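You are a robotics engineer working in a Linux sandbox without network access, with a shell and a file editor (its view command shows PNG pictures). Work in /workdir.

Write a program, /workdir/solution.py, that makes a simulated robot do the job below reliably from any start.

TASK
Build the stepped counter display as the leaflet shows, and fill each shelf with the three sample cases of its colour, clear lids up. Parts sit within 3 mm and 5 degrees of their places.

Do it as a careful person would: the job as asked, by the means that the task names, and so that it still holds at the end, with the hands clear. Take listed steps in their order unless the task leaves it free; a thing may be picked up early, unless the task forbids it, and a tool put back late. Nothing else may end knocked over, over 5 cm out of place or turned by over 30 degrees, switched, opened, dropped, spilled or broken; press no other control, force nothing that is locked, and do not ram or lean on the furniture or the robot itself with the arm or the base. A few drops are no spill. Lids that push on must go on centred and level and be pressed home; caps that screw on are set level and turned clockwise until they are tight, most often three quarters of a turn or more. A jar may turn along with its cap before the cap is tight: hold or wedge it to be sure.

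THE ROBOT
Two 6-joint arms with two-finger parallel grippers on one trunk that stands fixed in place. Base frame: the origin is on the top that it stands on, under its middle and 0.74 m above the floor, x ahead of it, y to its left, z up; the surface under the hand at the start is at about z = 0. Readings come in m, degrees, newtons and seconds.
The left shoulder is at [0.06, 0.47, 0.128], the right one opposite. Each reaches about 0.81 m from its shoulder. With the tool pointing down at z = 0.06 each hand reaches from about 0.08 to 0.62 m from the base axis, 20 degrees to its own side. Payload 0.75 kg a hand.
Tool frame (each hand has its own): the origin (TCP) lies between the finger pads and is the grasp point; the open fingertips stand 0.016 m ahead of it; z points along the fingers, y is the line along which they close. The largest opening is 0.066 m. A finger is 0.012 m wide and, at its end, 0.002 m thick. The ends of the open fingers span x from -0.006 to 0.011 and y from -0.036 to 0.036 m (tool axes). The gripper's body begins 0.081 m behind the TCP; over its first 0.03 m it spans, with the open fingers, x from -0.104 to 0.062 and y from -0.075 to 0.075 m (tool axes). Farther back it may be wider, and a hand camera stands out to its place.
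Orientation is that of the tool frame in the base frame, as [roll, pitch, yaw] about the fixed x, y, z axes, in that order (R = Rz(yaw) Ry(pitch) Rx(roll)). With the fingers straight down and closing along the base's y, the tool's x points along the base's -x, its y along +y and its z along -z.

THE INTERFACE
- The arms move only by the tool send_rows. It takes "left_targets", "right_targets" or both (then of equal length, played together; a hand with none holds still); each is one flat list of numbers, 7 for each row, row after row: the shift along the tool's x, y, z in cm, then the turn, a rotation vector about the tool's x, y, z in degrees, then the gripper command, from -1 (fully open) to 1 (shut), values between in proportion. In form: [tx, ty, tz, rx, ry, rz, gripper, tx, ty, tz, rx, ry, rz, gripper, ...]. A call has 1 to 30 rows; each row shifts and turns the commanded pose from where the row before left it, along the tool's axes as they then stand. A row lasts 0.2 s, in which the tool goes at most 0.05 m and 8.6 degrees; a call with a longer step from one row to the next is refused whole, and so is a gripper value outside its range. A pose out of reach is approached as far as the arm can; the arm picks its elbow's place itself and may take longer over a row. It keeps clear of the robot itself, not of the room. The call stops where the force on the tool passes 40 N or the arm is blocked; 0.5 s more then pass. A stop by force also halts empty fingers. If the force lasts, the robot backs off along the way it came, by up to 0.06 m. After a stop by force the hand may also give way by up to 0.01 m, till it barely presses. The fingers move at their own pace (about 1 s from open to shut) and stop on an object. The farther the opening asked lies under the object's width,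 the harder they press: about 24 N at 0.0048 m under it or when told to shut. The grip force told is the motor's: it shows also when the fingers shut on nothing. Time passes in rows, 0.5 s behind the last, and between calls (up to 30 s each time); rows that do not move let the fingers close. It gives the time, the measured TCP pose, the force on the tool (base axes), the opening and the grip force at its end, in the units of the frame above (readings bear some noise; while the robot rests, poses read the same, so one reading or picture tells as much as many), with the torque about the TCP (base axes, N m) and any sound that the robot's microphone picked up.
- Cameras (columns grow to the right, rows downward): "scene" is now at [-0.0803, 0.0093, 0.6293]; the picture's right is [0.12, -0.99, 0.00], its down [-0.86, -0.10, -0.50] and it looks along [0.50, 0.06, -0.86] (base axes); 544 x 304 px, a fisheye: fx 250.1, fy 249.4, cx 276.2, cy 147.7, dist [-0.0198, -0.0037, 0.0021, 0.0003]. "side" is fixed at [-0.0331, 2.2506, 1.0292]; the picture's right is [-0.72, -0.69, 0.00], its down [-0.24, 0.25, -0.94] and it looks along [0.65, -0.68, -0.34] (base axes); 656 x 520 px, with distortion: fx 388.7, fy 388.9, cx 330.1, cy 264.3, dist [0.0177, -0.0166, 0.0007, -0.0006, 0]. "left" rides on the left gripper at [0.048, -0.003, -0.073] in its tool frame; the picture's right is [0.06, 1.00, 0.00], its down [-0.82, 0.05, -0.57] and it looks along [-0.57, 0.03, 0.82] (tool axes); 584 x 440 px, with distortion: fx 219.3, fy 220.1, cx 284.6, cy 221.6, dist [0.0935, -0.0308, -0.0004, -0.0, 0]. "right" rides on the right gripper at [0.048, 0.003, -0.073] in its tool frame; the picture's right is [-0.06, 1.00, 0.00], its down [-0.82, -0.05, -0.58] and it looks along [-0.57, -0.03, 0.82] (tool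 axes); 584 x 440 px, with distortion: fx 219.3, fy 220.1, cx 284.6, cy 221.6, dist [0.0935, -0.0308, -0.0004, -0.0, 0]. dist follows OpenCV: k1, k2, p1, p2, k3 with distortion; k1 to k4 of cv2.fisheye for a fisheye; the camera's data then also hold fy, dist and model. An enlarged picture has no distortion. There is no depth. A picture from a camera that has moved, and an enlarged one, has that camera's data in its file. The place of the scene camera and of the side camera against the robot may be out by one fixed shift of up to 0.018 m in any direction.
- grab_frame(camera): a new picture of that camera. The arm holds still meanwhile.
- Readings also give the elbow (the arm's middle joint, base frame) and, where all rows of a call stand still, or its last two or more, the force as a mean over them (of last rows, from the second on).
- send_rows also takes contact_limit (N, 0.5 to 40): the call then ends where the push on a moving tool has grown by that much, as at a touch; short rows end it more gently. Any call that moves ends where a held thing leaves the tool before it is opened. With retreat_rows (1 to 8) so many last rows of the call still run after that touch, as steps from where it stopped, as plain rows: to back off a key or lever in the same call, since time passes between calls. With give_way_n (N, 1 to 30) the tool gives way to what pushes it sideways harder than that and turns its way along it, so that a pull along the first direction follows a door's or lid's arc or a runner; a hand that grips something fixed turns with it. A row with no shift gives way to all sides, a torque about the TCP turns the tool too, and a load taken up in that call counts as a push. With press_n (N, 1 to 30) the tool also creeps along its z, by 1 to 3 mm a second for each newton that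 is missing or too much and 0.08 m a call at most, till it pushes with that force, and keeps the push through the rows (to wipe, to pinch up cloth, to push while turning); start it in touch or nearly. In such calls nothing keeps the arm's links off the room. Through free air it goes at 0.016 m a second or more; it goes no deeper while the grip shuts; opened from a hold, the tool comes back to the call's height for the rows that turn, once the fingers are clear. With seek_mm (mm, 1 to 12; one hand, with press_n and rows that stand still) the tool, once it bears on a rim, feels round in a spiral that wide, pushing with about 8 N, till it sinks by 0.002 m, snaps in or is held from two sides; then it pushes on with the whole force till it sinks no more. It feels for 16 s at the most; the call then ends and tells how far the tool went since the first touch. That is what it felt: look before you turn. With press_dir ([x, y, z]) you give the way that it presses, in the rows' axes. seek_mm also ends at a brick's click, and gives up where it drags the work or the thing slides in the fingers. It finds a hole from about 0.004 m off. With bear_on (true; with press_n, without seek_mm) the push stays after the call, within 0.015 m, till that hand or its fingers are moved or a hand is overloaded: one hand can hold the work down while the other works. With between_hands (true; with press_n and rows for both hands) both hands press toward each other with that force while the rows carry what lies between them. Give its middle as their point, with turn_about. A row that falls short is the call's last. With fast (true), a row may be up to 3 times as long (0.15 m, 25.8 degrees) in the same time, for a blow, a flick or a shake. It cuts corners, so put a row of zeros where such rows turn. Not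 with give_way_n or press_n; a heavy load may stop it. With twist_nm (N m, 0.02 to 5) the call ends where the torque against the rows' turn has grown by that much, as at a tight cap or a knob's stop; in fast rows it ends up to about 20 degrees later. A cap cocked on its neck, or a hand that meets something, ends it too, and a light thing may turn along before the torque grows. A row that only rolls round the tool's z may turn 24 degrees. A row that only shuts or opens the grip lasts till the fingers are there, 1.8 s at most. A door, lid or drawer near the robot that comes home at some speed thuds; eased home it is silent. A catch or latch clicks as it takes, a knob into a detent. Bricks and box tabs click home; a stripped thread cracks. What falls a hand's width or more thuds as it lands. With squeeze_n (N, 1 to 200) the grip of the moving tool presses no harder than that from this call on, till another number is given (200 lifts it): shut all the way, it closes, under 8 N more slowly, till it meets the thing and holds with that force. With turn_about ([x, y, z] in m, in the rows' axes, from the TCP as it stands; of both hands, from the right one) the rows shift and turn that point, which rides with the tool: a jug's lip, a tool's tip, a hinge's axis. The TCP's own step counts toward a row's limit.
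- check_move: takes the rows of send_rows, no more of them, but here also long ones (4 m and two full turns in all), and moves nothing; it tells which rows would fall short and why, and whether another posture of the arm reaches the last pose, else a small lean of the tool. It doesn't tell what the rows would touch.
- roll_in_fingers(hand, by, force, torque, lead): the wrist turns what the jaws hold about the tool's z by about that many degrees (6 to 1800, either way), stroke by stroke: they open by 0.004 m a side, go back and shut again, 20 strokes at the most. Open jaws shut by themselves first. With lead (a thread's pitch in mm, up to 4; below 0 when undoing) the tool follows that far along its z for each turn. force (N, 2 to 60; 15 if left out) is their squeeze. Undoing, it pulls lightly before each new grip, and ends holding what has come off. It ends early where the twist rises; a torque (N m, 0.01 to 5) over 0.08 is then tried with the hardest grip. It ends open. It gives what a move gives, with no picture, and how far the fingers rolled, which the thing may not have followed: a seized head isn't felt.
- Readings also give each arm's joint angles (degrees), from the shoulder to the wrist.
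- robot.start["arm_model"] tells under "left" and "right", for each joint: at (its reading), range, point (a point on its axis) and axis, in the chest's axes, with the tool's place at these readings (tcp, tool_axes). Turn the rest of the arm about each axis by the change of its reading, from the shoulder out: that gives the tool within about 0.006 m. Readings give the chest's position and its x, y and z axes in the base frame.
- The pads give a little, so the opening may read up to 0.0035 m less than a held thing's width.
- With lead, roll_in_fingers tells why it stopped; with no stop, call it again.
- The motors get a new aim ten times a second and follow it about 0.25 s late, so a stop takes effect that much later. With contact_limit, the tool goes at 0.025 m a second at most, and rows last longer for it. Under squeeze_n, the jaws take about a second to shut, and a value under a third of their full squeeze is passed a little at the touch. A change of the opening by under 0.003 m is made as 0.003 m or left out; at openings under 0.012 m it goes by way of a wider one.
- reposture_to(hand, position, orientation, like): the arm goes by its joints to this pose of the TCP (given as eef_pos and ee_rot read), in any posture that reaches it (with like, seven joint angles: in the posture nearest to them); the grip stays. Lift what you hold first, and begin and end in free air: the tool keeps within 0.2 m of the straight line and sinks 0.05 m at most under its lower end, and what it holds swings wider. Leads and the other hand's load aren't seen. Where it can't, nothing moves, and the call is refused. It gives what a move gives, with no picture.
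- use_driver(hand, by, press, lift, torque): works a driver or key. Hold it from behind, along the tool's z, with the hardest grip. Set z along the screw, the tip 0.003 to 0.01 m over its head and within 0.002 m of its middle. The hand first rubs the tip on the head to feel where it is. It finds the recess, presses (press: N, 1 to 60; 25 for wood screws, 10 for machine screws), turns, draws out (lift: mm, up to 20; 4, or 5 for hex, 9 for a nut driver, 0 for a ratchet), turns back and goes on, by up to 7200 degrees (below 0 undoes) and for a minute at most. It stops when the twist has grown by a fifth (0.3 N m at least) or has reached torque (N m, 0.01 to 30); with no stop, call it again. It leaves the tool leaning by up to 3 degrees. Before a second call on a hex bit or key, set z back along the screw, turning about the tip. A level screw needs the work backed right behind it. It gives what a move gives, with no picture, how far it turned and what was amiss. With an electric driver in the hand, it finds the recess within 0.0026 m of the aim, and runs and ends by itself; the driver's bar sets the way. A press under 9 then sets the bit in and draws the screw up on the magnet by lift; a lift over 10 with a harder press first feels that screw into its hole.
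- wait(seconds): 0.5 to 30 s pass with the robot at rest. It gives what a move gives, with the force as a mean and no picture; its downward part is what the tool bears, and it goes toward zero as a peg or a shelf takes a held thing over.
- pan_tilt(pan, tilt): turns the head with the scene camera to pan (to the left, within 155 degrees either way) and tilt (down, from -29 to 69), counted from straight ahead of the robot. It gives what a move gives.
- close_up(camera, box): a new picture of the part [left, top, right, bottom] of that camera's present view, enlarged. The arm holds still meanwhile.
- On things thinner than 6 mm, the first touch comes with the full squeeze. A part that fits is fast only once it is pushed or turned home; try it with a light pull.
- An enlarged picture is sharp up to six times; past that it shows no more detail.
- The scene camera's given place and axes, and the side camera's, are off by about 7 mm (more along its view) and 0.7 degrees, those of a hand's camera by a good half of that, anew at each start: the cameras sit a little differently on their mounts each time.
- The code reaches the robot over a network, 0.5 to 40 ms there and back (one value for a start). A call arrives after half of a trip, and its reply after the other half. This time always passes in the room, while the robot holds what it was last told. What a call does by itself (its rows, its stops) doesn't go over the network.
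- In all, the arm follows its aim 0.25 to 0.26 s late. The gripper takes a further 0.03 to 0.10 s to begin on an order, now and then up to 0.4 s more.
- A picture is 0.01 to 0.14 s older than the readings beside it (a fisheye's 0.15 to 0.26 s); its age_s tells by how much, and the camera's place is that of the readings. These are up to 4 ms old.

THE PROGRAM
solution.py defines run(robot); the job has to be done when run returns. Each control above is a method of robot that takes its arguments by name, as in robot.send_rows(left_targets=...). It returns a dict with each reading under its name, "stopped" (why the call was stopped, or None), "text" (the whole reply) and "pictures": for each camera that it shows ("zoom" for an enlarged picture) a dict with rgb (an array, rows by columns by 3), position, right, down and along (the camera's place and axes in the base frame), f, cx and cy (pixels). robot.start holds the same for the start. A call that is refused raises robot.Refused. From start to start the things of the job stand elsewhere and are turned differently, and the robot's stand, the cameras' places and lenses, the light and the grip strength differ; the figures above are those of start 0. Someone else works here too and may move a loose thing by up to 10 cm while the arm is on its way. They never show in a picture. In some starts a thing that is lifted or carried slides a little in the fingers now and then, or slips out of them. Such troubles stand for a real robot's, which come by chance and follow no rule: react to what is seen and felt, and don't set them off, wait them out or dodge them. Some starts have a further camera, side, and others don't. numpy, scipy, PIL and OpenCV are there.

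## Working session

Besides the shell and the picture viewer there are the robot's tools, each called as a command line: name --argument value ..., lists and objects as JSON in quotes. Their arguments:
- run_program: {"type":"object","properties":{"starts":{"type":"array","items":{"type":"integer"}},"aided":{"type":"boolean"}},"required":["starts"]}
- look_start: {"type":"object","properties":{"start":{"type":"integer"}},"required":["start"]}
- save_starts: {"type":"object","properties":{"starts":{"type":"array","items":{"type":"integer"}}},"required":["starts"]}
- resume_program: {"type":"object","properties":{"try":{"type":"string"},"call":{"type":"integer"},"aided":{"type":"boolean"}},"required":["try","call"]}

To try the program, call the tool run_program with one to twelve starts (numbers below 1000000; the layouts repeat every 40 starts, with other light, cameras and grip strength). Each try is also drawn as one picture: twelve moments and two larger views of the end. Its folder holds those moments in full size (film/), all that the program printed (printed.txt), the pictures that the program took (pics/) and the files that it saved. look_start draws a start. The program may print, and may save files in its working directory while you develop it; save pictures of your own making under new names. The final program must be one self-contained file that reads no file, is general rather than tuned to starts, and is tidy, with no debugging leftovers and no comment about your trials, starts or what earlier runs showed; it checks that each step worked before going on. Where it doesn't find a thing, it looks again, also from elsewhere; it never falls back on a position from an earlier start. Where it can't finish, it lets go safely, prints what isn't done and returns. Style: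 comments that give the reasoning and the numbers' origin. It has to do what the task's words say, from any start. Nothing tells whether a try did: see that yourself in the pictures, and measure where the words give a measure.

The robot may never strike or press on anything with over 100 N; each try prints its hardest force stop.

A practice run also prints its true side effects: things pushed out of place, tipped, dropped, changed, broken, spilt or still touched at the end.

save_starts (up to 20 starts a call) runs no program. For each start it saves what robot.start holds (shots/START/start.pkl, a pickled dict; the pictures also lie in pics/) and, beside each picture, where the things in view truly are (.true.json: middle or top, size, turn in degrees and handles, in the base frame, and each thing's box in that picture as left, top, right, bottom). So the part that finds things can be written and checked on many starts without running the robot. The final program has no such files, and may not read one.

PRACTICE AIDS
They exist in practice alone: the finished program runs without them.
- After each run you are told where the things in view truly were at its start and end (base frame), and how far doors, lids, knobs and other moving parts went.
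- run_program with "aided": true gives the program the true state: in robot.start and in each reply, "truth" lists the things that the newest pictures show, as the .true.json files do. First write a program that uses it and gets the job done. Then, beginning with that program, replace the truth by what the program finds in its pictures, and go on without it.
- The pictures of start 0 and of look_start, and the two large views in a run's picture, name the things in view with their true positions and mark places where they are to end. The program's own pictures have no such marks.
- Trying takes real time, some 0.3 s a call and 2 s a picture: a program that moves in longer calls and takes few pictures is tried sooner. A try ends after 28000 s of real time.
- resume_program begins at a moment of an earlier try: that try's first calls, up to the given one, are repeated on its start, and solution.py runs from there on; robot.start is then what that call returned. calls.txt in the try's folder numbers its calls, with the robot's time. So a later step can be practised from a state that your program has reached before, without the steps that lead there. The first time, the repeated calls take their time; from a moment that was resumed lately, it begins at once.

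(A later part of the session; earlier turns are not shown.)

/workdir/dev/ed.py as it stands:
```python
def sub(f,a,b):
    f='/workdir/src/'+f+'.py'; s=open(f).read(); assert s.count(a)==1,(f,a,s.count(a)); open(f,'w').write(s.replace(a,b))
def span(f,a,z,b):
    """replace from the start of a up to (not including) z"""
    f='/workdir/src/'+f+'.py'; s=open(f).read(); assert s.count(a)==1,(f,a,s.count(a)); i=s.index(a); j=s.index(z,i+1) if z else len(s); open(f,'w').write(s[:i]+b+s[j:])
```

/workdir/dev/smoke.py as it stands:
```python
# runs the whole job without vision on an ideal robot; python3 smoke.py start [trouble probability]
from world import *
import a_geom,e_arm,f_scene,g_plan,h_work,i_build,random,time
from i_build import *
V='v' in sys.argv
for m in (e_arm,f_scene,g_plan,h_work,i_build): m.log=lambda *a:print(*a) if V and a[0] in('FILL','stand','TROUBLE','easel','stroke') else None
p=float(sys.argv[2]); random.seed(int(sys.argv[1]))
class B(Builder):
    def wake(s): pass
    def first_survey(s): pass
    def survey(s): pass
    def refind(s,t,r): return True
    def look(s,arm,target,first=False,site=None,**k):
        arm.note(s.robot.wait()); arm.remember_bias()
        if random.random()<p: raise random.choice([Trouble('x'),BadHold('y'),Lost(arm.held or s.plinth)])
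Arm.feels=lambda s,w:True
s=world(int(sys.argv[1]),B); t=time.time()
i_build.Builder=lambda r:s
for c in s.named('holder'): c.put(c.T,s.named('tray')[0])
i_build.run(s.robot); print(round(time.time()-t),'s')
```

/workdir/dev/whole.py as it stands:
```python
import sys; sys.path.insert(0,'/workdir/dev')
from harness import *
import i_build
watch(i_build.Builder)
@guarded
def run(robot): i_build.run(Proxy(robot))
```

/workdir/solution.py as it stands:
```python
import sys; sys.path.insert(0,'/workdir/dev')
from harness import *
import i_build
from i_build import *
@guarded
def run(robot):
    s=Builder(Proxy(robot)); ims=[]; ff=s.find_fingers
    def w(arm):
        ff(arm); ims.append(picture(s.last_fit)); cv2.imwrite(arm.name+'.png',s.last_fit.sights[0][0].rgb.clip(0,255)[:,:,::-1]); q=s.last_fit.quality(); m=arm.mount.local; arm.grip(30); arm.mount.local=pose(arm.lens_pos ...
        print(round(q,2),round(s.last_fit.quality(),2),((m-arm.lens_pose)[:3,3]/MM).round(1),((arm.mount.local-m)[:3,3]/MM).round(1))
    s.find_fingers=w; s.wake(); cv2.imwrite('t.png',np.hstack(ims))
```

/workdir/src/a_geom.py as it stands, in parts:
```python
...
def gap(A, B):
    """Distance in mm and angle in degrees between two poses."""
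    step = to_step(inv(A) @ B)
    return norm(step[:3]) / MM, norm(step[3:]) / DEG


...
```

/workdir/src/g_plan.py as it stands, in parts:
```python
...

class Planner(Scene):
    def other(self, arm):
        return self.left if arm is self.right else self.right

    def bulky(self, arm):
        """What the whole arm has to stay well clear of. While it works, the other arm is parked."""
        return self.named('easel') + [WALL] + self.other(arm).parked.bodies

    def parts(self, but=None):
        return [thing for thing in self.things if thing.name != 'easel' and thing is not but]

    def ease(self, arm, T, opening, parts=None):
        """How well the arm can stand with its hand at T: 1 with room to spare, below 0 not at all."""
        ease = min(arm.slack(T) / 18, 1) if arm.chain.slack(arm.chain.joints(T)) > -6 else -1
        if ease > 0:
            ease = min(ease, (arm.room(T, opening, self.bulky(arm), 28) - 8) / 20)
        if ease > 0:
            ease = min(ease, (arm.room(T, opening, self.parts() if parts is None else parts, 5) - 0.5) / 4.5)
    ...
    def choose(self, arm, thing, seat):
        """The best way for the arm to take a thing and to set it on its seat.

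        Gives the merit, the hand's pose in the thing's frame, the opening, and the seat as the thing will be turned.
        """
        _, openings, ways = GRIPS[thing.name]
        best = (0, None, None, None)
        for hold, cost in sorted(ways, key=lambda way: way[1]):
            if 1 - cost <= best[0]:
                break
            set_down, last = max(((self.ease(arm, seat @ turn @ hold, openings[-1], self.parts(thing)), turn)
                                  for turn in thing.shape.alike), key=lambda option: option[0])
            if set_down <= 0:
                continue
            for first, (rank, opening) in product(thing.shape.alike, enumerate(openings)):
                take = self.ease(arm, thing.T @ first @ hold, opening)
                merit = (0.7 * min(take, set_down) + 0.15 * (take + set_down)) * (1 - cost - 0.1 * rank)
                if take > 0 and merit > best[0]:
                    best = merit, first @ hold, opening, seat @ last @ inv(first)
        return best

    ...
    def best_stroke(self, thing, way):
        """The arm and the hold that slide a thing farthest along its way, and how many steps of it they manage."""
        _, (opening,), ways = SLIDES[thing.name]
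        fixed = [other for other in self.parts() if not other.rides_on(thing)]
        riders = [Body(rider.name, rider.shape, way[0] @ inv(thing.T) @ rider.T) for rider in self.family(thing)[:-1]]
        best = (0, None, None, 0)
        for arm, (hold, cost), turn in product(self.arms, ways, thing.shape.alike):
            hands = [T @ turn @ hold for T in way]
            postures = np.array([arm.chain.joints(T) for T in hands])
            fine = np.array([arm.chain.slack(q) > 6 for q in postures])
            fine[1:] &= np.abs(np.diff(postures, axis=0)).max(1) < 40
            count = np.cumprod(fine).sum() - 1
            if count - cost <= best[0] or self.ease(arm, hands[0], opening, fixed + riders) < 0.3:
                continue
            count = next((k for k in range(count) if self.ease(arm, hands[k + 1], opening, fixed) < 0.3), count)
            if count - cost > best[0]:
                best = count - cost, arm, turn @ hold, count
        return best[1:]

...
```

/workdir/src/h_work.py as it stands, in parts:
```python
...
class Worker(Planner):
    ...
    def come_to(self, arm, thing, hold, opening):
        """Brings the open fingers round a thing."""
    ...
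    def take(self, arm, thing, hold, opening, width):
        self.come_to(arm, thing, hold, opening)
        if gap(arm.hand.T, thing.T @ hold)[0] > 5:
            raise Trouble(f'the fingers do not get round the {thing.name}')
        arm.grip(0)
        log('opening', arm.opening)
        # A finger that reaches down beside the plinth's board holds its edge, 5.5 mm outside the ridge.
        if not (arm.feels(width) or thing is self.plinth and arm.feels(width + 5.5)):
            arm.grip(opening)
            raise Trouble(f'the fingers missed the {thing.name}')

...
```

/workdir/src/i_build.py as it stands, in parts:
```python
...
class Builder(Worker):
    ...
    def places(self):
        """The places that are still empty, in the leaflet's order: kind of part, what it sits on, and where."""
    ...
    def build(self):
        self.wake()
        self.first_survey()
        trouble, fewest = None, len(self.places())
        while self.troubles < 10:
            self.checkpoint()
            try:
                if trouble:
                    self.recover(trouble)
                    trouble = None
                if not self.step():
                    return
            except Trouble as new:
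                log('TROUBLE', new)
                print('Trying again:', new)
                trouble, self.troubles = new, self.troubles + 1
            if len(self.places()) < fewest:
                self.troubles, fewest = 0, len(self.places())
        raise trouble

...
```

```bash
cd /workdir; dev/tr 45:16 7 2 190; echo; dev/lg 45:16 "^find|GONE|FILL" 150 | sed -n '18,34p'; echo; dev/lg 45:13 . 170 | awk '/FILL header/{f=1} f' | grep -v "^refind.* $\|^display" | head -70
```

```text
STATE 5 call 214
FILL shelf pink [60.0 0.0 33.0] right 0.38 [524.9 -343.8 4.0 0.0 0.0 168.4] [0.0 28.3 20.0 122.0 122.0 -10.7]
[21] look right shelf q0.87 all0.91 [[239 239]]  by [0.1 0.2 -0.3 -0.1 0.2 0.0] 
[22] look right shelf q0.89 all0.92 [[229 229]]  by [0.0 -0.2 -0.1 -0.0 0.0 -0.0] 
at shelf [-0.1 0.1 -0.2 -0.2 -0.1 -0.8]
opening 47.4
lifted 47.4 [525.7 -344.7 37.8 -0.3 0.2 169.1]
TROUBLE the right arm stopped: stopped in row 13 (right hand): the held thing left the tool; the commanded pose is now the measured one
--
[62] look left shelf q0.89 all0.69 [[274 274] [8 147] [198 199]] held0.61 by [-0.3 -0.3 0.4 0.0 0.1 0.0] [0.6 0.1 4.6 -0.2 1.7 -0.2]
  seen [7.4 3.2 25.8 -0.0 -1.5 -0.5]
[63] look left shelf q0.88 all0.70 [[269 269] [155 155] [198 198]] held0.63 by [-0.3 0.1 -0.1 -0.0 0.0 0.0] [0.6 0.0 4.6 -0.1 1.7 -0.1]
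  seen [0.6 -0.7 17.6 0.0 -0.2 -0.1]
  lower [-1.8 0.0 5.0] [-1.3 0.0 3.0] [-0.3 0.1 1.0] [-0.5 0.0 1.0] [-0.6 0.0 1.0] [-0.7 0.1 0.9] [-0.8 0.0 0.9]
[64] look left shelf q0.88 all0.72 [[255 255] [55 192] [186 186]] held0.71 by [0.1 0.4 -0.0 -0.1 -0.1 0.0] [1.9 -0.1 3.4 -0.1 -4.8 -0.1]
  seen [-1.3 -0.1 2.1 0.1 7.5 0.1]
TROUBLE the case has turned too far in the fingers

FILL cheek wood [0.0 88.0 9.0] left 0.91 [525.7 143.3 3.9 0.0 -0.0 0.7] [-40.1 0.0 64.6 0.0 164.0 0.0]
FILL shelf pink [60.0 0.0 33.0] right 0.38 [524.9 -343.8 4.0 0.0 0.0 168.4] [0.0 28.3 20.0 122.0 122.0 -10.7]
find shelf pink [ 506.3 -409.2    5.2] 168 q0.74 c1.00
FILL shelf pink [60.0 0.0 33.0] right 0.59 [506.3 -409.2 5.2 -0.1 0.2 167.7] [0.0 29.8 20.1 119.3 119.3 -15.7]
FILL shelf teal [8.0 0.0 55.0] right 0.42 [454.8 -331.2 3.8 0.0 0.0 168.9] [0.0 28.3 20.0 122.0 122.0 -10.7]
FILL shelf yellow [-44.0 0.0 77.0] right 0.27 [599.7 -360.1 4.0 -0.0 -0.0 168.6] [0.0 -26.9 19.8 -124.7 124.7 5.4]
FILL case pink [0.0 54.0 4.0] left 0.88 [464.5 349.8 4.0 0.0 0.0 103.9] [-3.1 0.0 27.3 -179.8 0.0 7.9]
FILL case pink [0.0 -54.0 4.0] left 0.82 [540.1 303.9 4.0 -0.0 0.0 1.4] [-0.0 -1.7 27.5 122.0 122.0 -10.7]
FILL case pink [0.0 0.0 4.0] left 0.82 [599.7 241.1 4.0 -0.0 0.0 -6.3] [1.7 -0.0 27.5 0.0 170.0 -0.0]
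FILL case pink [0.0 0.0 4.0] left 0.75 [413.0 19.7 36.7 -3.4 -4.3 -61.0] [3.1 -0.0 27.3 0.0 175.0 -0.0]
FILL case teal [0.0 54.0 4.0] left 0.67 [354.6 329.9 0.0 0.0 0.0 29.7] [-0.2 0.0 27.6 -178.5 0.0 23.5]
FILL case teal [0.0 54.0 4.0] left 0.65 [353.9 329.1 0.0 0.0 0.0 30.0] [-0.2 0.0 27.6 -178.5 0.0 23.5]
FILL case teal [0.0 -54.0 4.0] left 0.64 [448.9 241.1 4.0 0.0 0.0 2.8] [1.2 -0.0 27.6 -177.3 0.0 31.3]
FILL case teal [0.0 0.0 4.0] left 0.64 [524.5 241.5 4.0 0.0 0.0 8.5] [0.0 1.2 27.6 116.4 116.4 -20.5]
FILL case yellow [0.0 54.0 4.0] left 0.41 [524.3 361.3 4.0 0.0 0.0 -1.3] [0.0 5.5 26.7 107.3 107.3 -33.8]
FILL case yellow [0.0 -54.0 4.0] left 0.48 [605.8 381.8 4.0 -0.0 -0.0 61.5] [-4.1 0.0 27.1 0.0 150.0 -0.0]
FILL case yellow [0.0 0.0 4.0] left 0.41 [598.8 302.2 4.0 0.0 0.0 -1.5] [0.0 5.5 26.7 107.3 107.3 -33.8]

FILL header blue [-77.0 0.0 81.0] right 0.88 [410.1 -258.6 4.0 0.0 0.0 8.3] [-0.0 -4.1 68.1 -110.4 110.4 29.6]
look right header q0.83 all0.80 [[68 68]]  by [2.9 -0.5 1.2 -0.2 -0.8 -0.2] 
look right header q0.74 all0.80 [[52 52]]  by [-0.2 -0.2 -0.4 -0.1 -0.1 0.1] 
at header [0.4 -0.0 -0.1 0.4 -0.2 0.1]
opening 2.8
lifted 2.8 [410.4 -258.7 38.9 -0.4 -0.6 7.3]
look right plinth q0.71 all0.65 [[266 266] [34 34] [36 36] [39 40] [135 135] [130 130]] held0.33 by [0.4 -0.2 -0.6 -0.0 0.1 0.1] [5.6 -1.0 5.5 -0.2 4.5 0.3]
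TROUBLE the header is not where it was
STATE 24 call 1195
look right plinth q0.70 all0.63 [[264 264] [26 32] [37 37] [33 33] [121 121]] held0.31 by [0.9 -0.1 -0.6 -0.1 0.1 0.1] [13.0 -1.0 0.7 -0.9 2.5 0.6]
TROUBLE the header is not where it was
STATE 25 call 1210
look right plinth q0.71 all0.65 [[265 265] [37 37] [39 39] [41 41] [124 124] [117 117] [117 117]] held0.34 by [0.6 -0.2 -0.9 -0.1 0.1 0.1] [13.7 0.5 -1.2 0.6 1.8 -1.1]
TROUBLE the header is not where it was
STATE 26 call 1225
look right plinth q0.71 all0.65 [[251 251] [45 45] [116 116] [115 115] [115 115]] held0.37 by [0.3 -0.4 -0.3 0.1 0.1 0.1] [13.5 0.7 -1.0 -0.4 4.5 0.1]
TROUBLE the header is not where it was
STATE 27 call 1240
look right tray q0.87 all0.74 [[43 48] [38 38]] held0.60 by [1.8 -1.6 -0.5 -0.2 -0.3 0.1] [14.8 0.1 -0.1 1.4 4.0 -1.1]
  seen [2.8 -0.5 40.1 0.7 -1.8 -0.0]
look right tray q0.86 all0.72 [[55 57] [36 36]] held0.58 by [-0.2 -0.5 -0.6 -0.1 -0.0 0.0] [15.1 0.0 1.1 0.7 6.8 -0.0]
  seen [-0.6 -2.9 36.6 -2.9 1.1 -0.4]
  lower [0.5 1.0 9.0] [0.3 0.4 6.6] [0.5 -0.1 4.6] [0.4 -0.6 2.9] [0.6 -0.4 1.3] [0.6 0.0 1.0] [0.6 0.6 0.3]
look right tray q0.89 all0.72 [[26 39] [29 29]] held0.57 by [-0.2 0.4 -0.5 -0.0 0.2 -0.1] [18.7 -0.2 2.7 -1.0 0.2 -0.2]
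  seen [-1.1 5.9 -1.9 7.2 0.5 0.3]
look right tray q0.87 all0.75 [[37 47] [35 35]] held0.61 by [-2.3 -0.7 0.4 -0.1 0.7 0.0] [14.9 0.7 -2.1 -0.9 3.9 0.1]
  seen [-1.0 -1.5 45.6 -4.4 0.6 -0.4]
  lower [0.7 1.5 25.2] [0.6 1.5 23.9] [0.3 1.6 21.8] [0.1 1.8 20.6] [0.3 2.1 20.3] [0.7 2.3 20.3] [1.3 2.6 20.6]
look right tray q0.86 all0.77 [[25 38] [32 33]] held0.64 by [0.7 0.4 0.0 0.1 -0.2 -0.1] [13.8 0.0 -2.0 -1.2 7.5 -0.1]
  seen [1.9 -1.0 20.5 -1.7 -0.9 -0.1]
look right tray q0.75 all0.66 [[36 39] [45 45] [49 49] [33 33]] held0.55 by [1.8 0.5 1.2 0.3 -0.6 0.1] [12.5 0.7 -3.6 -0.5 6.4 -0.8]
  seen [1.4 0.8 38.9 1.7 -1.4 -0.0]
  lower [0.1 1.4 8.7] [-0.0 1.4 7.4] [-0.2 0.6 5.2] [-0.1 0.4 3.4] [0.2 0.1 2.3] [0.6 0.4 2.2] [1.0 0.8 2.0]
look right tray q0.87 all0.76 [[34 34] [26 26]] held0.64 by [-0.0 0.5 -1.2 -0.1 -0.1 0.0] [14.2 -0.2 -3.1 -0.1 4.1 -1.0]
  seen [1.9 2.1 1.8 3.7 -0.3 -0.7]
look right tray q0.86 all0.74 [[50 54] [35 35]] held0.61 by [-0.2 0.0 -0.2 -0.0 0.2 0.0] [13.3 0.7 -3.0 0.3 6.8 -0.2]
  seen [-1.3 -3.0 39.1 -3.1 0.2 -0.7]
  lower [0.1 -1.5 5.7] [-0.0 -1.3 3.2] [0.3 -1.2 2.0] [0.6 -1.0 1.8] [0.8 -0.5 1.7] [1.1 -0.2 1.6] [1.5 0.0 1.4]
look right tray q0.85 all0.72 [[29 31] [31 33] [26 27]] held0.58 by [-0.1 0.5 -0.9 -0.1 0.2 -0.0] [15.8 -0.6 -3.7 0.6 6.6 -0.6]
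  seen [3.0 -2.9 1.2 1.4 -0.2 -1.2]
FILL header blue [-77.0 0.0 81.0] right 0.88 [419.8 -248.9 4.0 0.0 0.0 3.6] [-0.0 -4.1 68.1 -110.4 110.4 29.6]
look right header q0.56 all0.70 [[50 50] [14 30]]  by [1.6 -1.4 0.4 -0.3 -0.6 -0.2] 
look right header q0.59 all0.69 [[42 42]]  by [0.8 -0.0 -1.5 -0.4 -0.0 -0.2] 
at header [-0.3 0.3 0.3 -0.2 -0.0 -0.4]
opening 2.8
lifted 2.8 [410.7 -249.8 38.6 -0.4 -0.6 7.6]
look right plinth q0.70 all0.65 [[258 258] [36 39] [52 53] [53 53] [143 143]] held0.42 by [-0.1 -0.1 0.2 -0.0 0.0 0.0] [1.3 0.1 1.5 -1.7 -2.2 0.7]
TROUBLE the header is not where it was
STATE 28 call 1410
look right tray q0.89 all0.65 [[42 42] [47 47] [48 48] [26 26]] held0.49 by [-1.4 -1.4 -0.4 -0.4 0.7 -0.2] [-0.3 0.8 -2.4 -0.1 -2.2 -0.2]
  seen [0.3 -0.4 45.5 -1.0 -1.9 0.3]
look right tray q0.87 all0.64 [[44 44] [53 53] [53 53] [25 25]] held0.52 by [0.4 0.0 -0.4 -0.1 -0.2 0.1] [4.6 -0.3 0.1 0.1 -3.8 -0.6]
  seen [1.3 -1.9 33.7 1.7 -0.1 0.3]
  lower [0.0 1.0 9.2] [0.1 1.2 8.7] [0.4 1.1 8.1] [0.6 0.4 6.4] [0.8 0.4 5.8] [1.3 0.7 5.7] [1.7 0.9 5.6]
look right tray q0.85 all0.69 [[36 41] [41 44] [19 19]] held0.58 by [1.3 0.8 -0.0 0.1 -0.3 -0.2] [6.1 -0.5 5.0 -0.6 2.7 0.8]
  seen [0.1 -6.5 -0.2 -4.8 0.3 -0.8]
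look right tray q0.85 all0.70 [[29 47] [54 54] [53 53] [34 34]] held0.54 by [-1.8 -0.7 0.3 0.0 0.5 0.2] [10.5 0.1 5.7 -1.2 3.2 1.4]
  seen [-2.2 -4.1 36.2 -1.0 1.1 -0.3]
  lower [-0.6 -2.0 20.4] [0.0 -1.4 17.5] [0.4 -1.0 16.4] [0.6 0.2 14.5] [0.8 0.3 14.4] [1.3 0.7 14.2] [1.8 1.2 14.1]
look right tray q0.82 all0.76 [[16 16] [20 20] [23 27] [30 30]] held0.68 by [1.2 0.3 -0.1 0.1 -0.4 0.1] [13.1 -2.1 2.2 0.1 4.0 -1.6]
  seen [7.1 -4.6 15.0 0.5 -3.9 1.4]
look right tray q0.73 all0.65 [[37 48] [30 30]] held0.56 by [-0.2 0.2 0.4 0.0 0.0 0.0] [10.2 -0.2 -1.3 -0.7 5.5 -0.5]
  seen [-2.6 -1.1 45.1 -1.4 1.1 -0.5]
  lower [-0.4 -0.2 20.5] [-0.1 0.2 18.9] [0.0 0.5 18.8] [0.9 0.9 18.9] [1.6 1.8 18.8] [2.2 2.4 18.5] [2.4 2.9 18.2]
look right tray q0.76 all0.67 [[9 18] [39 40] [28 28]] held0.56 by [0.3 0.1 0.1 0.2 -0.1 -0.0] [13.0 -1.6 -0.1 -1.9 5.0 -0.5]
  seen [2.8 1.7 15.4 1.4 -0.0 0.0]
look right tray q0.67 all0.65 [[19 33] [48 51] [27 27]] held0.61 by [1.0 0.4 0.8 0.1 -0.4 0.1] [9.7 -0.2 -3.8 1.5 6.9 -2.1]
  seen [5.5 -1.6 45.3 -1.6 -4.6 -0.9]
  lower [-0.4 -0.2 23.4] [-0.8 -0.2 21.6] [0.0 0.2 19.8] [0.4 0.5 19.4] [0.8 0.6 19.2] [1.0 0.8 19.2] [1.4 1.2 19.3]
look right tray q0.72 all0.64 [[20 33] [44 47] [27 27]] held0.55 by [-1.0 -0.0 0.0 -0.1 0.5 -0.1] [19.2 0.6 6.5 -1.3 3.5 -0.7]
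```

```bash
cd /workdir/dev; PYTHONPATH=. python3 - <<'E'
from ed import *
sub('g_plan','''class Planner(Scene):
    def other(self, arm):''','''class Planner(Scene):
    def __init__(self, robot):
        super().__init__(robot)
        self.tried = []  # the hand's poses in the grasps since a part was last fitted

    def freshness(self, T):
        """A factor on a grasp's merit, so that one which has come to nothing is not made again and again."""
        return 0.6 ** sum(np.less(gap(T, other), (12, 7)).all() for other in self.tried)

    def other(self, arm):''')
sub('g_plan','''                if take > 0 and merit > best[0]:''','''                merit *= self.freshness(thing.T @ first @ hold)
                if take > 0 and merit > best[0]:''')
sub('g_plan','''            count = np.cumprod(fine).sum() - 1
''','''            count, cost = np.cumprod(fine).sum() - 1, 1 - (1 - cost) * self.freshness(hands[0])
''')
sub('h_work','''        self.come_to(arm, thing, hold, opening)
        if gap''','''        self.tried.append(thing.T @ hold)
        self.come_to(arm, thing, hold, opening)
        if gap''')
sub('i_build','''                self.troubles, fewest = 0, len(self.places())''','''                self.troubles, self.tried, fewest = 0, [], len(self.places())''')
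E
python3 smoke.py 6 0.03 2>&1 | tail -3; cp whole.py ../solution.py
```

```text
Trying again: the plinth is not where it was
The display is built and filled.
12 s
```

run_program --starts '[6,13,14,17,18,19]'

```text
start 6: the program ran to its end; ended at 2284 s after 2147 calls; force stops 8, the hardest at 40 N; side effects: none; picture: runs/048_start6/film.png
truly, at the start (base frame, m): display plinth middle [0.523, -0.034, 0.011], turned -90.0 degrees; stepped cheek middle [0.539, 0.135, 0.055], turned 89.0 degrees; stepped cheek middle [0.54, 0.183, 0.055], turned 89.0 degrees; display shelf middle [0.576, -0.333, 0.009], turned 93.0 degrees; sample case middle [0.542, 0.293, 0.013], turned 82.0 degrees; sample case middle [0.616, 0.232, 0.013], turned 82.0 degrees; sample case middle [0.457, 0.349, 0.013], turned 96.0 degrees; display shelf middle [0.502, -0.338, 0.009], turned 93.0 degrees; sample case middle [0.618, 0.352, 0.013], turned 92.0 degrees; sample case middle [0.466, 0.235, 0.013], turned 92.0 degrees; sample case middle [0.362, 0.289, 0.009], turned -158.0 degrees; display shelf middle [0.65, -0.329, 0.009], turned 93.0 degrees; sample case middle [0.604, 0.295, 0.013], turned 107.0 degrees; sample case middle [0.522, 0.371, 0.013], turned 14.0 degrees; sample case middle [0.525, 0.225, 0.013], turned -127.0 degrees; header sign middle [0.441, -0.341, 0.042], turned 93.0 degrees
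truly, at the end (base frame, m): display plinth middle [0.436, -0.031, 0.011], turned 19.0 degrees; stepped cheek middle [0.352, -0.06, 0.06], turned -161.0 degrees; stepped cheek middle [0.519, -0.004, 0.06], turned -161.0 degrees; display shelf middle [0.417, 0.024, 0.038], turned -161.0 degrees; sample case middle [0.417, 0.024, 0.046], turned -71.0 degrees; sample case middle [0.468, 0.041, 0.046], turned 19.0 degrees; sample case middle [0.365, 0.006, 0.046], turned -71.0 degrees; display shelf middle [0.434, -0.025, 0.06], turned -161.0 degrees; sample case middle [0.383, -0.043, 0.068], turned 109.0 degrees; sample case middle [0.485, -0.008, 0.068], turned 109.0 degrees; sample case middle [0.434, -0.025, 0.068], turned -71.0 degrees; display shelf middle [0.45, -0.074, 0.082], turned 19.0 degrees; sample case middle [0.501, -0.056, 0.09], turned 109.0 degrees; sample case middle [0.398, -0.091, 0.09], turned 19.0 degrees; sample case middle [0.451, -0.074, 0.09], turned -71.0 degrees; header sign middle [0.461, -0.105, 0.119], turned -161.0 degrees
Trying again: the right arm stopped: stopped in row 8 (right hand): the held thing left the tool; the commanded pose is now the measured one
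Trying again: the left arm stopped: stopped in row 7 (left hand): the held thing left the tool; the commanded pose is now the measured one
Trying again: the left arm stopped: stopped in row 1 (left hand): the force on the tool passed its limit at 40 N (the readings are from after the stop); the commanded pose is now the measured one
Trying again: the left arm stopped: stopped in row 1 (left hand): the force on the tool passed its limit at 40 N (the readings are from after the stop); the commanded pose is now the measured one
Trying again: the left arm stopped: stopped in row 1 (left hand): the force on the tool passed its limit at 40 N (the readings are from after the stop); the commanded pose is now the measured one
Trying again: the left arm stopped: stopped in row 1 (left hand): the force on the tool passed its limit at 40 N (the readings are from after the stop); the commanded pose is now the measured one
Trying again: the case is not where it was
Trying again: the left arm stopped: stopped in row 1 (left hand): the force on the tool passed its limit at 40 N (the readings are from after the stop); the commanded pose is now the measured one
Trying again: the case is not where it was
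Trying again: the case is not where it was
Trying again: the left arm stopped: stopped in row 1 (left hand): the force on the tool passed its limit at 40 N (the readings are from after the stop); the commanded pose is now the measured one
Trying again: the left arm stopped: stopped in row 1 (left hand): the force on the tool passed its limit at 40 N (the readings are from after the stop); the commanded pose is now the measured one
Trying again: the left arm stopped: stopped in row 1 (left hand): the force on the tool passed its limit at 40 N (the readings are from after the stop); the commanded pose is now the measured one
The display is built and filled.

start 13: the program ran to its end; ended at 1063 s after 975 calls; force stops 0; side effects: none; picture: runs/048_start13/film.png
truly, at the start (base frame, m): display plinth middle [0.52, 0.037, 0.011], turned 82.0 degrees; stepped cheek middle [0.521, 0.204, 0.055], turned 90.0 degrees; stepped cheek middle [0.521, 0.252, 0.055], turned 90.0 degrees; display shelf middle [0.54, -0.243, 0.009], turned 98.0 degrees; sample case middle [0.522, 0.362, 0.013], turned 83.0 degrees; sample case middle [0.597, 0.301, 0.013], turned 83.0 degrees; sample case middle [0.408, 0.365, 0.013], turned 40.0 degrees; display shelf middle [0.467, -0.254, 0.009], turned 98.0 degrees; sample case middle [0.579, 0.422, 0.013], turned -3.0 degrees; sample case middle [0.408, 0.299, 0.013], turned 92.0 degrees; sample case middle [0.522, 0.302, 0.013], turned 98.0 degrees; display shelf middle [0.613, -0.232, 0.009], turned 98.0 degrees; sample case middle [0.467, 0.335, 0.013], turned 92.0 degrees; sample case middle [0.485, 0.414, 0.013], turned -86.0 degrees; sample case middle [0.597, 0.361, 0.013], turned 88.0 degrees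; header sign middle [0.405, -0.263, 0.042], turned 98.0 degrees
truly, at the end (base frame, m): display plinth middle [0.469, 0.016, 0.011], turned -129.0 degrees; stepped cheek middle [0.524, 0.084, 0.06], turned -129.0 degrees; stepped cheek middle [0.414, -0.054, 0.06], turned -129.0 degrees; display shelf middle [0.423, 0.053, 0.038], turned 51.0 degrees; sample case middle [0.389, 0.01, 0.046], turned 141.0 degrees; sample case middle [0.422, 0.053, 0.046], turned 51.0 degrees; sample case middle [0.457, 0.094, 0.046], turned 141.0 degrees; display shelf middle [0.463, 0.02, 0.06], turned 51.0 degrees; sample case middle [0.497, 0.062, 0.068], turned 52.0 degrees; sample case middle [0.43, -0.022, 0.068], turned 51.0 degrees; sample case middle [0.464, 0.019, 0.068], turned 141.0 degrees; display shelf middle [0.504, -0.012, 0.082], turned -129.0 degrees; sample case middle [0.538, 0.029, 0.09], turned 141.0 degrees; sample case middle [0.471, -0.055, 0.09], turned -39.0 degrees; sample case middle [0.505, -0.013, 0.09], turned 141.0 degrees; header sign middle [0.529, -0.033, 0.119], turned 51.0 degrees
Trying again: the fingers missed the plinth
The display is built and filled.

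start 14: the program ran to its end; ended at 1108 s after 997 calls; force stops 0; side effects: none; picture: runs/048_start14/film.png
truly, at the start (base frame, m): display plinth middle [0.577, -0.034, 0.011], turned -91.0 degrees; stepped cheek middle [0.53, 0.137, 0.055], turned 90.0 degrees; stepped cheek middle [0.53, 0.185, 0.055], turned 90.0 degrees; display shelf middle [0.56, -0.34, 0.009], turned 96.0 degrees; sample case middle [0.53, 0.295, 0.013], turned 83.0 degrees; sample case middle [0.616, 0.235, 0.013], turned 146.0 degrees; sample case middle [0.46, 0.374, 0.013], turned -143.0 degrees; display shelf middle [0.487, -0.347, 0.009], turned 96.0 degrees; sample case middle [0.475, 0.309, 0.013], turned -10.0 degrees; sample case middle [0.589, 0.299, 0.013], turned -43.0 degrees; sample case middle [0.53, 0.235, 0.013], turned 98.0 degrees; display shelf middle [0.634, -0.332, 0.009], turned 96.0 degrees; sample case middle [0.362, 0.261, 0.009], turned 99.0 degrees; sample case middle [0.363, 0.369, 0.009], turned 112.0 degrees; sample case middle [0.603, 0.369, 0.013], turned 113.0 degrees; header sign middle [0.425, -0.354, 0.042], turned 96.0 degrees
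truly, at the end (base frame, m): display plinth middle [0.453, -0.017, 0.011], turned 51.0 degrees; stepped cheek middle [0.398, -0.086, 0.06], turned -129.0 degrees; stepped cheek middle [0.508, 0.052, 0.06], turned -128.0 degrees; display shelf middle [0.407, 0.021, 0.038], turned -129.0 degrees; sample case middle [0.373, -0.022, 0.046], turned 51.0 degrees; sample case middle [0.407, 0.02, 0.046], turned 141.0 degrees; sample case middle [0.44, 0.062, 0.046], turned -38.0 degrees; display shelf middle [0.447, -0.012, 0.06], turned 51.0 degrees; sample case middle [0.481, 0.029, 0.068], turned 51.0 degrees; sample case middle [0.414, -0.055, 0.068], turned -39.0 degrees; sample case middle [0.447, -0.012, 0.068], turned 141.0 degrees; display shelf middle [0.487, -0.044, 0.082], turned -129.0 degrees; sample case middle [0.453, -0.086, 0.09], turned -129.0 degrees; sample case middle [0.52, -0.002, 0.09], turned 141.0 degrees; sample case middle [0.486, -0.044, 0.09], turned 141.0 degrees; header sign middle [0.513, -0.065, 0.119], turned 51.0 degrees
Trying again: the fingers missed the cheek
The display is built and filled.

start 17: the program ran to its end; ended at 1025 s after 921 calls; force stops 0; side effects: none; picture: runs/048_start17/film.png
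truly, at the start (base frame, m): display plinth middle [0.544, -0.079, 0.011], turned 148.0 degrees; stepped cheek middle [0.53, 0.137, 0.055], turned 90.0 degrees; stepped cheek middle [0.53, 0.185, 0.055], turned 90.0 degrees; display shelf middle [0.552, -0.372, 0.009], turned 82.0 degrees; sample case middle [0.53, 0.295, 0.013], turned 83.0 degrees; sample case middle [0.605, 0.235, 0.013], turned 83.0 degrees; sample case middle [0.476, 0.374, 0.013], turned 106.0 degrees; display shelf middle [0.479, -0.362, 0.009], turned 82.0 degrees; sample case middle [0.61, 0.377, 0.013], turned -76.0 degrees; sample case middle [0.455, 0.235, 0.013], turned 93.0 degrees; sample case middle [0.428, 0.297, 0.013], turned -21.0 degrees; display shelf middle [0.626, -0.382, 0.009], turned 82.0 degrees; sample case middle [0.364, 0.257, 0.009], turned 131.0 degrees; sample case middle [0.53, 0.355, 0.013], turned 88.0 degrees; sample case middle [0.605, 0.295, 0.013], turned 88.0 degrees; header sign middle [0.418, -0.353, 0.042], turned 82.0 degrees
truly, at the end (base frame, m): display plinth middle [0.432, -0.037, 0.011], turned 41.0 degrees; stepped cheek middle [0.366, -0.095, 0.06], turned -139.0 degrees; stepped cheek middle [0.499, 0.021, 0.06], turned -139.0 degrees; display shelf middle [0.394, 0.008, 0.038], turned 41.0 degrees; sample case middle [0.435, 0.043, 0.046], turned 131.0 degrees; sample case middle [0.395, 0.008, 0.046], turned 41.0 degrees; sample case middle [0.354, -0.028, 0.046], turned 131.0 degrees; display shelf middle [0.428, -0.031, 0.06], turned 41.0 degrees; sample case middle [0.387, -0.066, 0.068], turned -49.0 degrees; sample case middle [0.428, -0.03, 0.068], turned 131.0 degrees; sample case middle [0.469, 0.004, 0.068], turned 41.0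 degrees; display shelf middle [0.462, -0.07, 0.082], turned -139.0 degrees; sample case middle [0.463, -0.07, 0.09], turned 41.0 degrees; sample case middle [0.504, -0.035, 0.09], turned 131.0 degrees; sample case middle [0.421, -0.107, 0.09], turned 131.0 degrees; header sign middle [0.483, -0.095, 0.119], turned -139.0 degrees
The display is built and filled.

start 18: the program ran to its end; ended at 1094 s after 954 calls; force stops 0; side effects: none; picture: runs/048_start18/film.png
truly, at the start (base frame, m): display plinth middle [0.51, -0.041, 0.011], turned 159.0 degrees; stepped cheek middle [0.53, 0.137, 0.055], turned 90.0 degrees; stepped cheek middle [0.53, 0.185, 0.055], turned 90.0 degrees; display shelf middle [0.57, -0.35, 0.009], turned 76.0 degrees; sample case middle [0.543, 0.272, 0.013], turned 140.0 degrees; sample case middle [0.605, 0.235, 0.013], turned 83.0 degrees; sample case middle [0.474, 0.349, 0.013], turned 34.0 degrees; display shelf middle [0.498, -0.331, 0.009], turned 76.0 degrees; sample case middle [0.605, 0.355, 0.013], turned 93.0 degrees; sample case middle [0.42, 0.221, 0.013], turned 177.0 degrees; sample case middle [0.367, 0.353, 0.009], turned 67.0 degrees; display shelf middle [0.641, -0.368, 0.009], turned 76.0 degrees; sample case middle [0.414, 0.293, 0.013], turned 83.0 degrees; sample case middle [0.53, 0.355, 0.013], turned 88.0 degrees; sample case middle [0.605, 0.295, 0.013], turned 88.0 degrees; header sign middle [0.438, -0.316, 0.042], turned 76.0 degrees
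truly, at the end (base frame, m): display plinth middle [0.464, -0.042, 0.011], turned 38.0 degrees; stepped cheek middle [0.534, 0.012, 0.06], turned -142.0 degrees; stepped cheek middle [0.396, -0.097, 0.06], turned -142.0 degrees; display shelf middle [0.427, 0.004, 0.038], turned -142.0 degrees; sample case middle [0.385, -0.029, 0.046], turned -142.0 degrees; sample case middle [0.426, 0.005, 0.046], turned 38.0 degrees; sample case middle [0.47, 0.038, 0.046], turned 128.0 degrees; display shelf middle [0.46, -0.037, 0.06], turned -142.0 degrees; sample case middle [0.503, -0.004, 0.068], turned 129.0 degrees; sample case middle [0.418, -0.071, 0.068], turned 128.0 degrees; sample case middle [0.46, -0.038, 0.068], turned 38.0 degrees; display shelf middle [0.492, -0.077, 0.082], turned 38.0 degrees; sample case middle [0.492, -0.077, 0.09], turned -52.0 degrees; sample case middle [0.45, -0.111, 0.09], turned 129.0 degrees; sample case middle [0.536, -0.044, 0.09], turned 128.0 degrees; header sign middle [0.513, -0.103, 0.119], turned -142.0 degrees
The display is built and filled.

start 19: the program ran to its end; ended at 1157 s after 1006 calls; force stops 0; side effects: none; picture: runs/048_start19/film.png
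truly, at the start (base frame, m): display plinth middle [0.5, -0.035, 0.011], turned 90.0 degrees; stepped cheek middle [0.543, 0.129, 0.055], turned 91.0 degrees; stepped cheek middle [0.542, 0.177, 0.055], turned 91.0 degrees; display shelf middle [0.566, -0.286, 0.009], turned 86.0 degrees; sample case middle [0.361, 0.23, 0.009], turned -145.0 degrees; sample case middle [0.616, 0.229, 0.013], turned 84.0 degrees; sample case middle [0.446, 0.311, 0.013], turned 14.0 degrees; display shelf middle [0.492, -0.281, 0.009], turned 86.0 degrees; sample case middle [0.613, 0.349, 0.013], turned 94.0 degrees; sample case middle [0.466, 0.225, 0.013], turned 94.0 degrees; sample case middle [0.541, 0.227, 0.013], turned 99.0 degrees; display shelf middle [0.64, -0.292, 0.009], turned 86.0 degrees; sample case middle [0.368, 0.334, 0.009], turned -9.0 degrees; sample case middle [0.538, 0.347, 0.013], turned 89.0 degrees; sample case middle [0.615, 0.289, 0.013], turned 89.0 degrees; header sign middle [0.431, -0.276, 0.042], turned 86.0 degrees
truly, at the end (base frame, m): display plinth middle [0.405, -0.009, 0.011], turned -111.0 degrees; stepped cheek middle [0.374, -0.092, 0.06], turned -110.0 degrees; stepped cheek middle [0.436, 0.073, 0.06], turned -110.0 degrees; display shelf middle [0.349, 0.011, 0.038], turned -110.0 degrees; sample case middle [0.331, -0.04, 0.046], turned 160.0 degrees; sample case middle [0.349, 0.012, 0.046], turned 70.0 degrees; sample case middle [0.368, 0.063, 0.046], turned -20.0 degrees; display shelf middle [0.398, -0.007, 0.06], turned -110.0 degrees; sample case middle [0.379, -0.059, 0.068], turned 159.0 degrees; sample case middle [0.417, 0.043, 0.068], turned -110.0 degrees; sample case middle [0.398, -0.007, 0.068], turned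 159.0 degrees; display shelf middle [0.447, -0.025, 0.082], turned -110.0 degrees; sample case middle [0.465, 0.025, 0.09], turned 69.0 degrees; sample case middle [0.429, -0.075, 0.09], turned 160.0 degrees; sample case middle [0.447, -0.024, 0.09], turned 70.0 degrees; header sign middle [0.477, -0.036, 0.119], turned -110.0 degrees
Trying again: the fingers do not get round the case
The display is built and filled.
```

```bash
cd /workdir; dev/tr 48:6 4 13 180; dev/lg 48:6 "^find case" | tail -6
```

```text
[37] look right shelf q0.88 all0.92 [[180 180]]  by [-0.5 0.5 -0.7 -0.3 0.2 -0.1] 
[38] look right shelf q0.91 all0.91 [[137 137]]  by [0.3 -0.3 0.3 -0.1 -0.0 -0.0] 
at shelf [0.5 -0.2 -0.2 -0.2 0.1 -0.0]
opening 47.300000000000004
TROUBLE the right arm stopped: stopped in row 8 (right hand): the held thing left the tool; the commanded pose is now the measured one
--
opening 33.9
lifted 33.9 [448.9 334.3 39.4 -0.0 -0.6 6.5]
[55] look left shelf q0.92 all0.82 [[307 307] [33 126] [207 207]] held0.64 by [0.5 -0.5 0.4 -0.1 -0.0 -0.1] [0.5 0.0 2.8 0.3 0.1 -0.0]
  seen [-6.0 1.2 54.8 -0.5 0.1 -0.4]
TROUBLE the left arm stopped: stopped in row 7 (left hand): the held thing left the tool; the commanded pose is now the measured one
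--
[58] look left shelf q0.88 all0.81 [[300 300] [23 125] [206 206]] held0.66 by [0.3 -0.3 0.3 0.1 -0.1 -0.0] [0.4 -0.1 4.1 0.2 0.9 -0.1]
  seen [0.6 2.1 49.4 -0.1 -0.5 -0.3]
[59] look left shelf q0.85 all0.77 [[319 319] [145 146] [208 208]] held0.64 by [-0.3 -0.6 0.0 -0.1 0.1 0.0] [0.3 -0.0 3.9 0.1 0.9 -0.1]
  seen [-0.1 0.3 17.8 -0.0 -0.1 -0.2]
TROUBLE the left arm stopped: stopped in row 1 (left hand): the force on the tool passed its limit at 40 N (the readings are from after the stop); the commanded pose is now the mea
--
[60] look left shelf q0.88 all0.81 [[293 293] [33 114] [199 199]] held0.63 by [0.3 -0.2 0.4 0.0 0.0 -0.0] [-1.8 0.1 -1.2 1.0 5.3 -0.2]
  seen [2.2 1.0 53.2 0.7 -4.5 -0.1]
[61] look left shelf q0.86 all0.79 [[307 307] [134 134] [187 187]] held0.64 by [-0.5 -0.4 -0.1 -0.2 0.1 0.0] [-1.7 0.1 -1.1 0.9 5.4 -0.2]
  seen [-1.3 -0.9 17.6 -0.1 0.3 -0.1]
TROUBLE the left arm stopped: stopped in row 1 (left hand): the force on the tool passed its limit at 40 N (the readings are from after the stop); the commanded pose is now the mea
--
[62] look left shelf q0.87 all0.80 [[273 273] [71 105] [197 197]] held0.62 by [0.1 0.2 0.5 0.0 -0.0 0.0] [-2.8 0.2 -1.6 1.1 8.9 -0.4]
  seen [0.9 -0.6 50.9 0.0 -3.2 0.2]
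[63] look left shelf q0.85 all0.79 [[299 299] [142 142] [181 181]] held0.66 by [-0.3 -0.2 0.1 -0.1 0.0 -0.1] [-2.7 0.0 -1.6 1.1 8.9 -0.3]
  seen [-1.0 -0.1 17.6 -0.1 0.1 0.2]
TROUBLE the left arm stopped: stopped in row 1 (left hand): the force on the tool passed its limit at 40 N (the readings are from after the stop); the commanded pose is now the mea
--
[69] look left shelf q0.89 all0.81 [[277 277] [130 130] [189 189]] held0.65 by [0.3 0.0 0.6 -0.1 -0.0 -0.0] [-0.5 -0.1 0.4 0.1 0.0 -0.2]
  seen [-2.9 2.2 60.8 -1.0 -0.5 0.2]
[70] look left shelf q0.88 all0.77 [[307 307] [143 143] [187 188]] held0.62 by [-0.2 -0.7 -0.5 -0.1 0.1 0.0] [-0.6 -0.0 0.3 0.0 0.1 -0.2]
  seen [-0.2 -0.3 17.7 -0.2 -0.1 -0.1]
TROUBLE the left arm stopped: stopped in row 1 (left hand): the force on the tool passed its limit at 40 N (the readings are from after the stop); the commanded pose is now the mea
--
  seen [0.5 -0.1 -0.0 -0.0 -0.0 0.2]
display [('sh' 0.91) ('sh' 0.9) ('ch' 0.63) ('ch' 0.66) ('sh' 0.94)]
FILL case pink [0.0 54.0 4.0] left 0.82 [534.9 278.3 4.0 0.0 0.0 83.3] [1.7 -0.0 27.5 0.0 170.0 -0.0]
[74] look left case q0.28 all0.51 [[134 137] [39 42]]  by [0.5 0.2 -0.3 -0.2 0.2 0.1] 
TROUBLE the case is not where it was
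--
[77] look left shelf q0.89 all0.82 [[292 292] [127 127] [196 196]] held0.64 by [0.1 0.2 0.4 -0.1 -0.1 -0.1] [0.1 -0.2 0.1 0.4 0.0 0.8]
  seen [3.6 3.4 56.0 -0.0 0.6 -1.1]
[78] look left shelf q0.86 all0.78 [[310 310] [143 143] [188 189]] held0.63 by [-0.1 -0.2 0.2 0.2 0.0 0.1] [0.0 -0.1 -0.0 0.4 0.0 0.8]
  seen [-1.2 -1.3 17.0 0.3 0.2 -0.4]
TROUBLE the left arm stopped: stopped in row 1 (left hand): the force on the tool passed its limit at 40 N (the readings are from after the stop); the commanded pose is now the mea
--
  lower [2.1 0.6 17.6] [2.8 0.6 17.5] [3.2 0.8 17.6] [3.4 0.7 17.5] [3.8 0.8 17.2] [4.1 1.1 17.0] [4.4 1.2 16.6]
[94] look left shelf q0.79 all0.66 [[310 311] [26 37] [46 46] [47 48] [142 142]] held0.38 by [0.1 -0.1 0.2 -0.0 -0.1 -0.1] [-5.9 0.4 -7.7 1.6 6.8 -1.6]
  seen [9.3 0.3 14.0 3.2 -19.0 1.3]
[95] look left shelf q0.74 all0.66 [[324 324] [35 35] [36 36] [38 39] [159 160]] held0.33 by [0.5 0.3 0.4 0.2 -0.2 0.2] [-5.6 0.2 -9.1 1.5 6.9 -0.2]
TROUBLE the case is not where it was
--
PLACED case pink [-0.1 -0.4  0.3] 0.3
STATE 19 call 1309
FILL case pink [0.0 -54.0 4.0] left 0.63 [475.7 258.1 4.0 0.0 0.0 -28.3] [0.0 0.2 27.6 -119.3 119.3 15.7]
[103] look left case q0.32 all0.45 [[115 120] [41 53]]  by [0.1 0.6 -0.2 -0.1 -0.2 0.0] 
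TROUBLE the case is not where it was
--
[106] look left shelf q0.78 all0.75 [[269 269] [19 44] [54 115] [187 187]] held0.65 by [-0.1 -0.1 0.2 -0.2 -0.1 0.1] [6.1 0.3 -22.3 0.8 -0.3 0.3]
  seen [15.3 4.1 67.3 0.6 0.7 -0.7]
[107] look left shelf q0.72 all0.66 [[184 184] [121 121] [139 143]] held0.60 by [-0.1 -0.7 -1.0 0.3 -0.4 0.0] [6.4 0.3 -22.3 0.8 -0.9 0.3]
  seen [-1.9 0.6 23.3 0.1 1.9 -0.6]
TROUBLE the left arm stopped: stopped in row 1 (left hand): the force on the tool passed its limit at 40 N (the readings are from after the stop); the commanded pose is now the mea
--
[108] look left shelf q0.74 all0.73 [[240 240] [109 111] [196 196]] held0.64 by [-0.1 -0.1 0.3 -0.1 0.1 0.1] [7.1 0.2 -22.4 0.7 -2.9 0.3]
  seen [-0.3 1.3 60.8 -0.2 2.2 -0.3]
[109] look left shelf q0.73 all0.67 [[217 217] [120 120] [160 161]] held0.59 by [0.2 -0.1 -0.5 0.0 -0.4 0.0] [7.3 0.4 -22.4 0.7 -3.0 0.3]
  seen [-2.4 -1.8 23.4 -0.2 1.3 -0.1]
TROUBLE the left arm stopped: stopped in row 1 (left hand): the force on the tool passed its limit at 40 N (the readings are from after the stop); the commanded pose is now the mea
--
[110] look left shelf q0.76 all0.73 [[245 245] [118 118] [188 188]] held0.64 by [0.0 -0.1 0.2 -0.1 -0.0 0.2] [8.1 0.2 -22.4 0.5 -4.7 0.2]
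  seen [-0.1 2.2 59.3 -0.2 1.9 -0.1]
[111] look left shelf q0.75 all0.68 [[213 213] [125 125] [165 165]] held0.60 by [-0.3 -0.3 -0.6 0.2 -0.3 -0.1] [8.1 0.3 -22.5 0.7 -5.0 0.3]
  seen [-2.7 -0.6 23.4 0.1 1.5 -0.2]
TROUBLE the left arm stopped: stopped in row 1 (left hand): the force on the tool passed its limit at 40 N (the readings are from after the stop); the commanded pose is now the mea
find case pink [219.9  16.3  -0. ] 72 q0.33 c0.00
find case pink [226.9  11.9  -0. ] 50 q0.31 c0.00
find case pink [510.1   6.6  -0. ] 47 q0.06 c0.00
find case pink [478.4 316.4   4. ] 82 q0.41 c0.89
find case pink [478.4 316.4   4. ] 82 q0.41 c0.89
find case pink [232.1  17.8   0. ] 20 q0.14 c0.00
```

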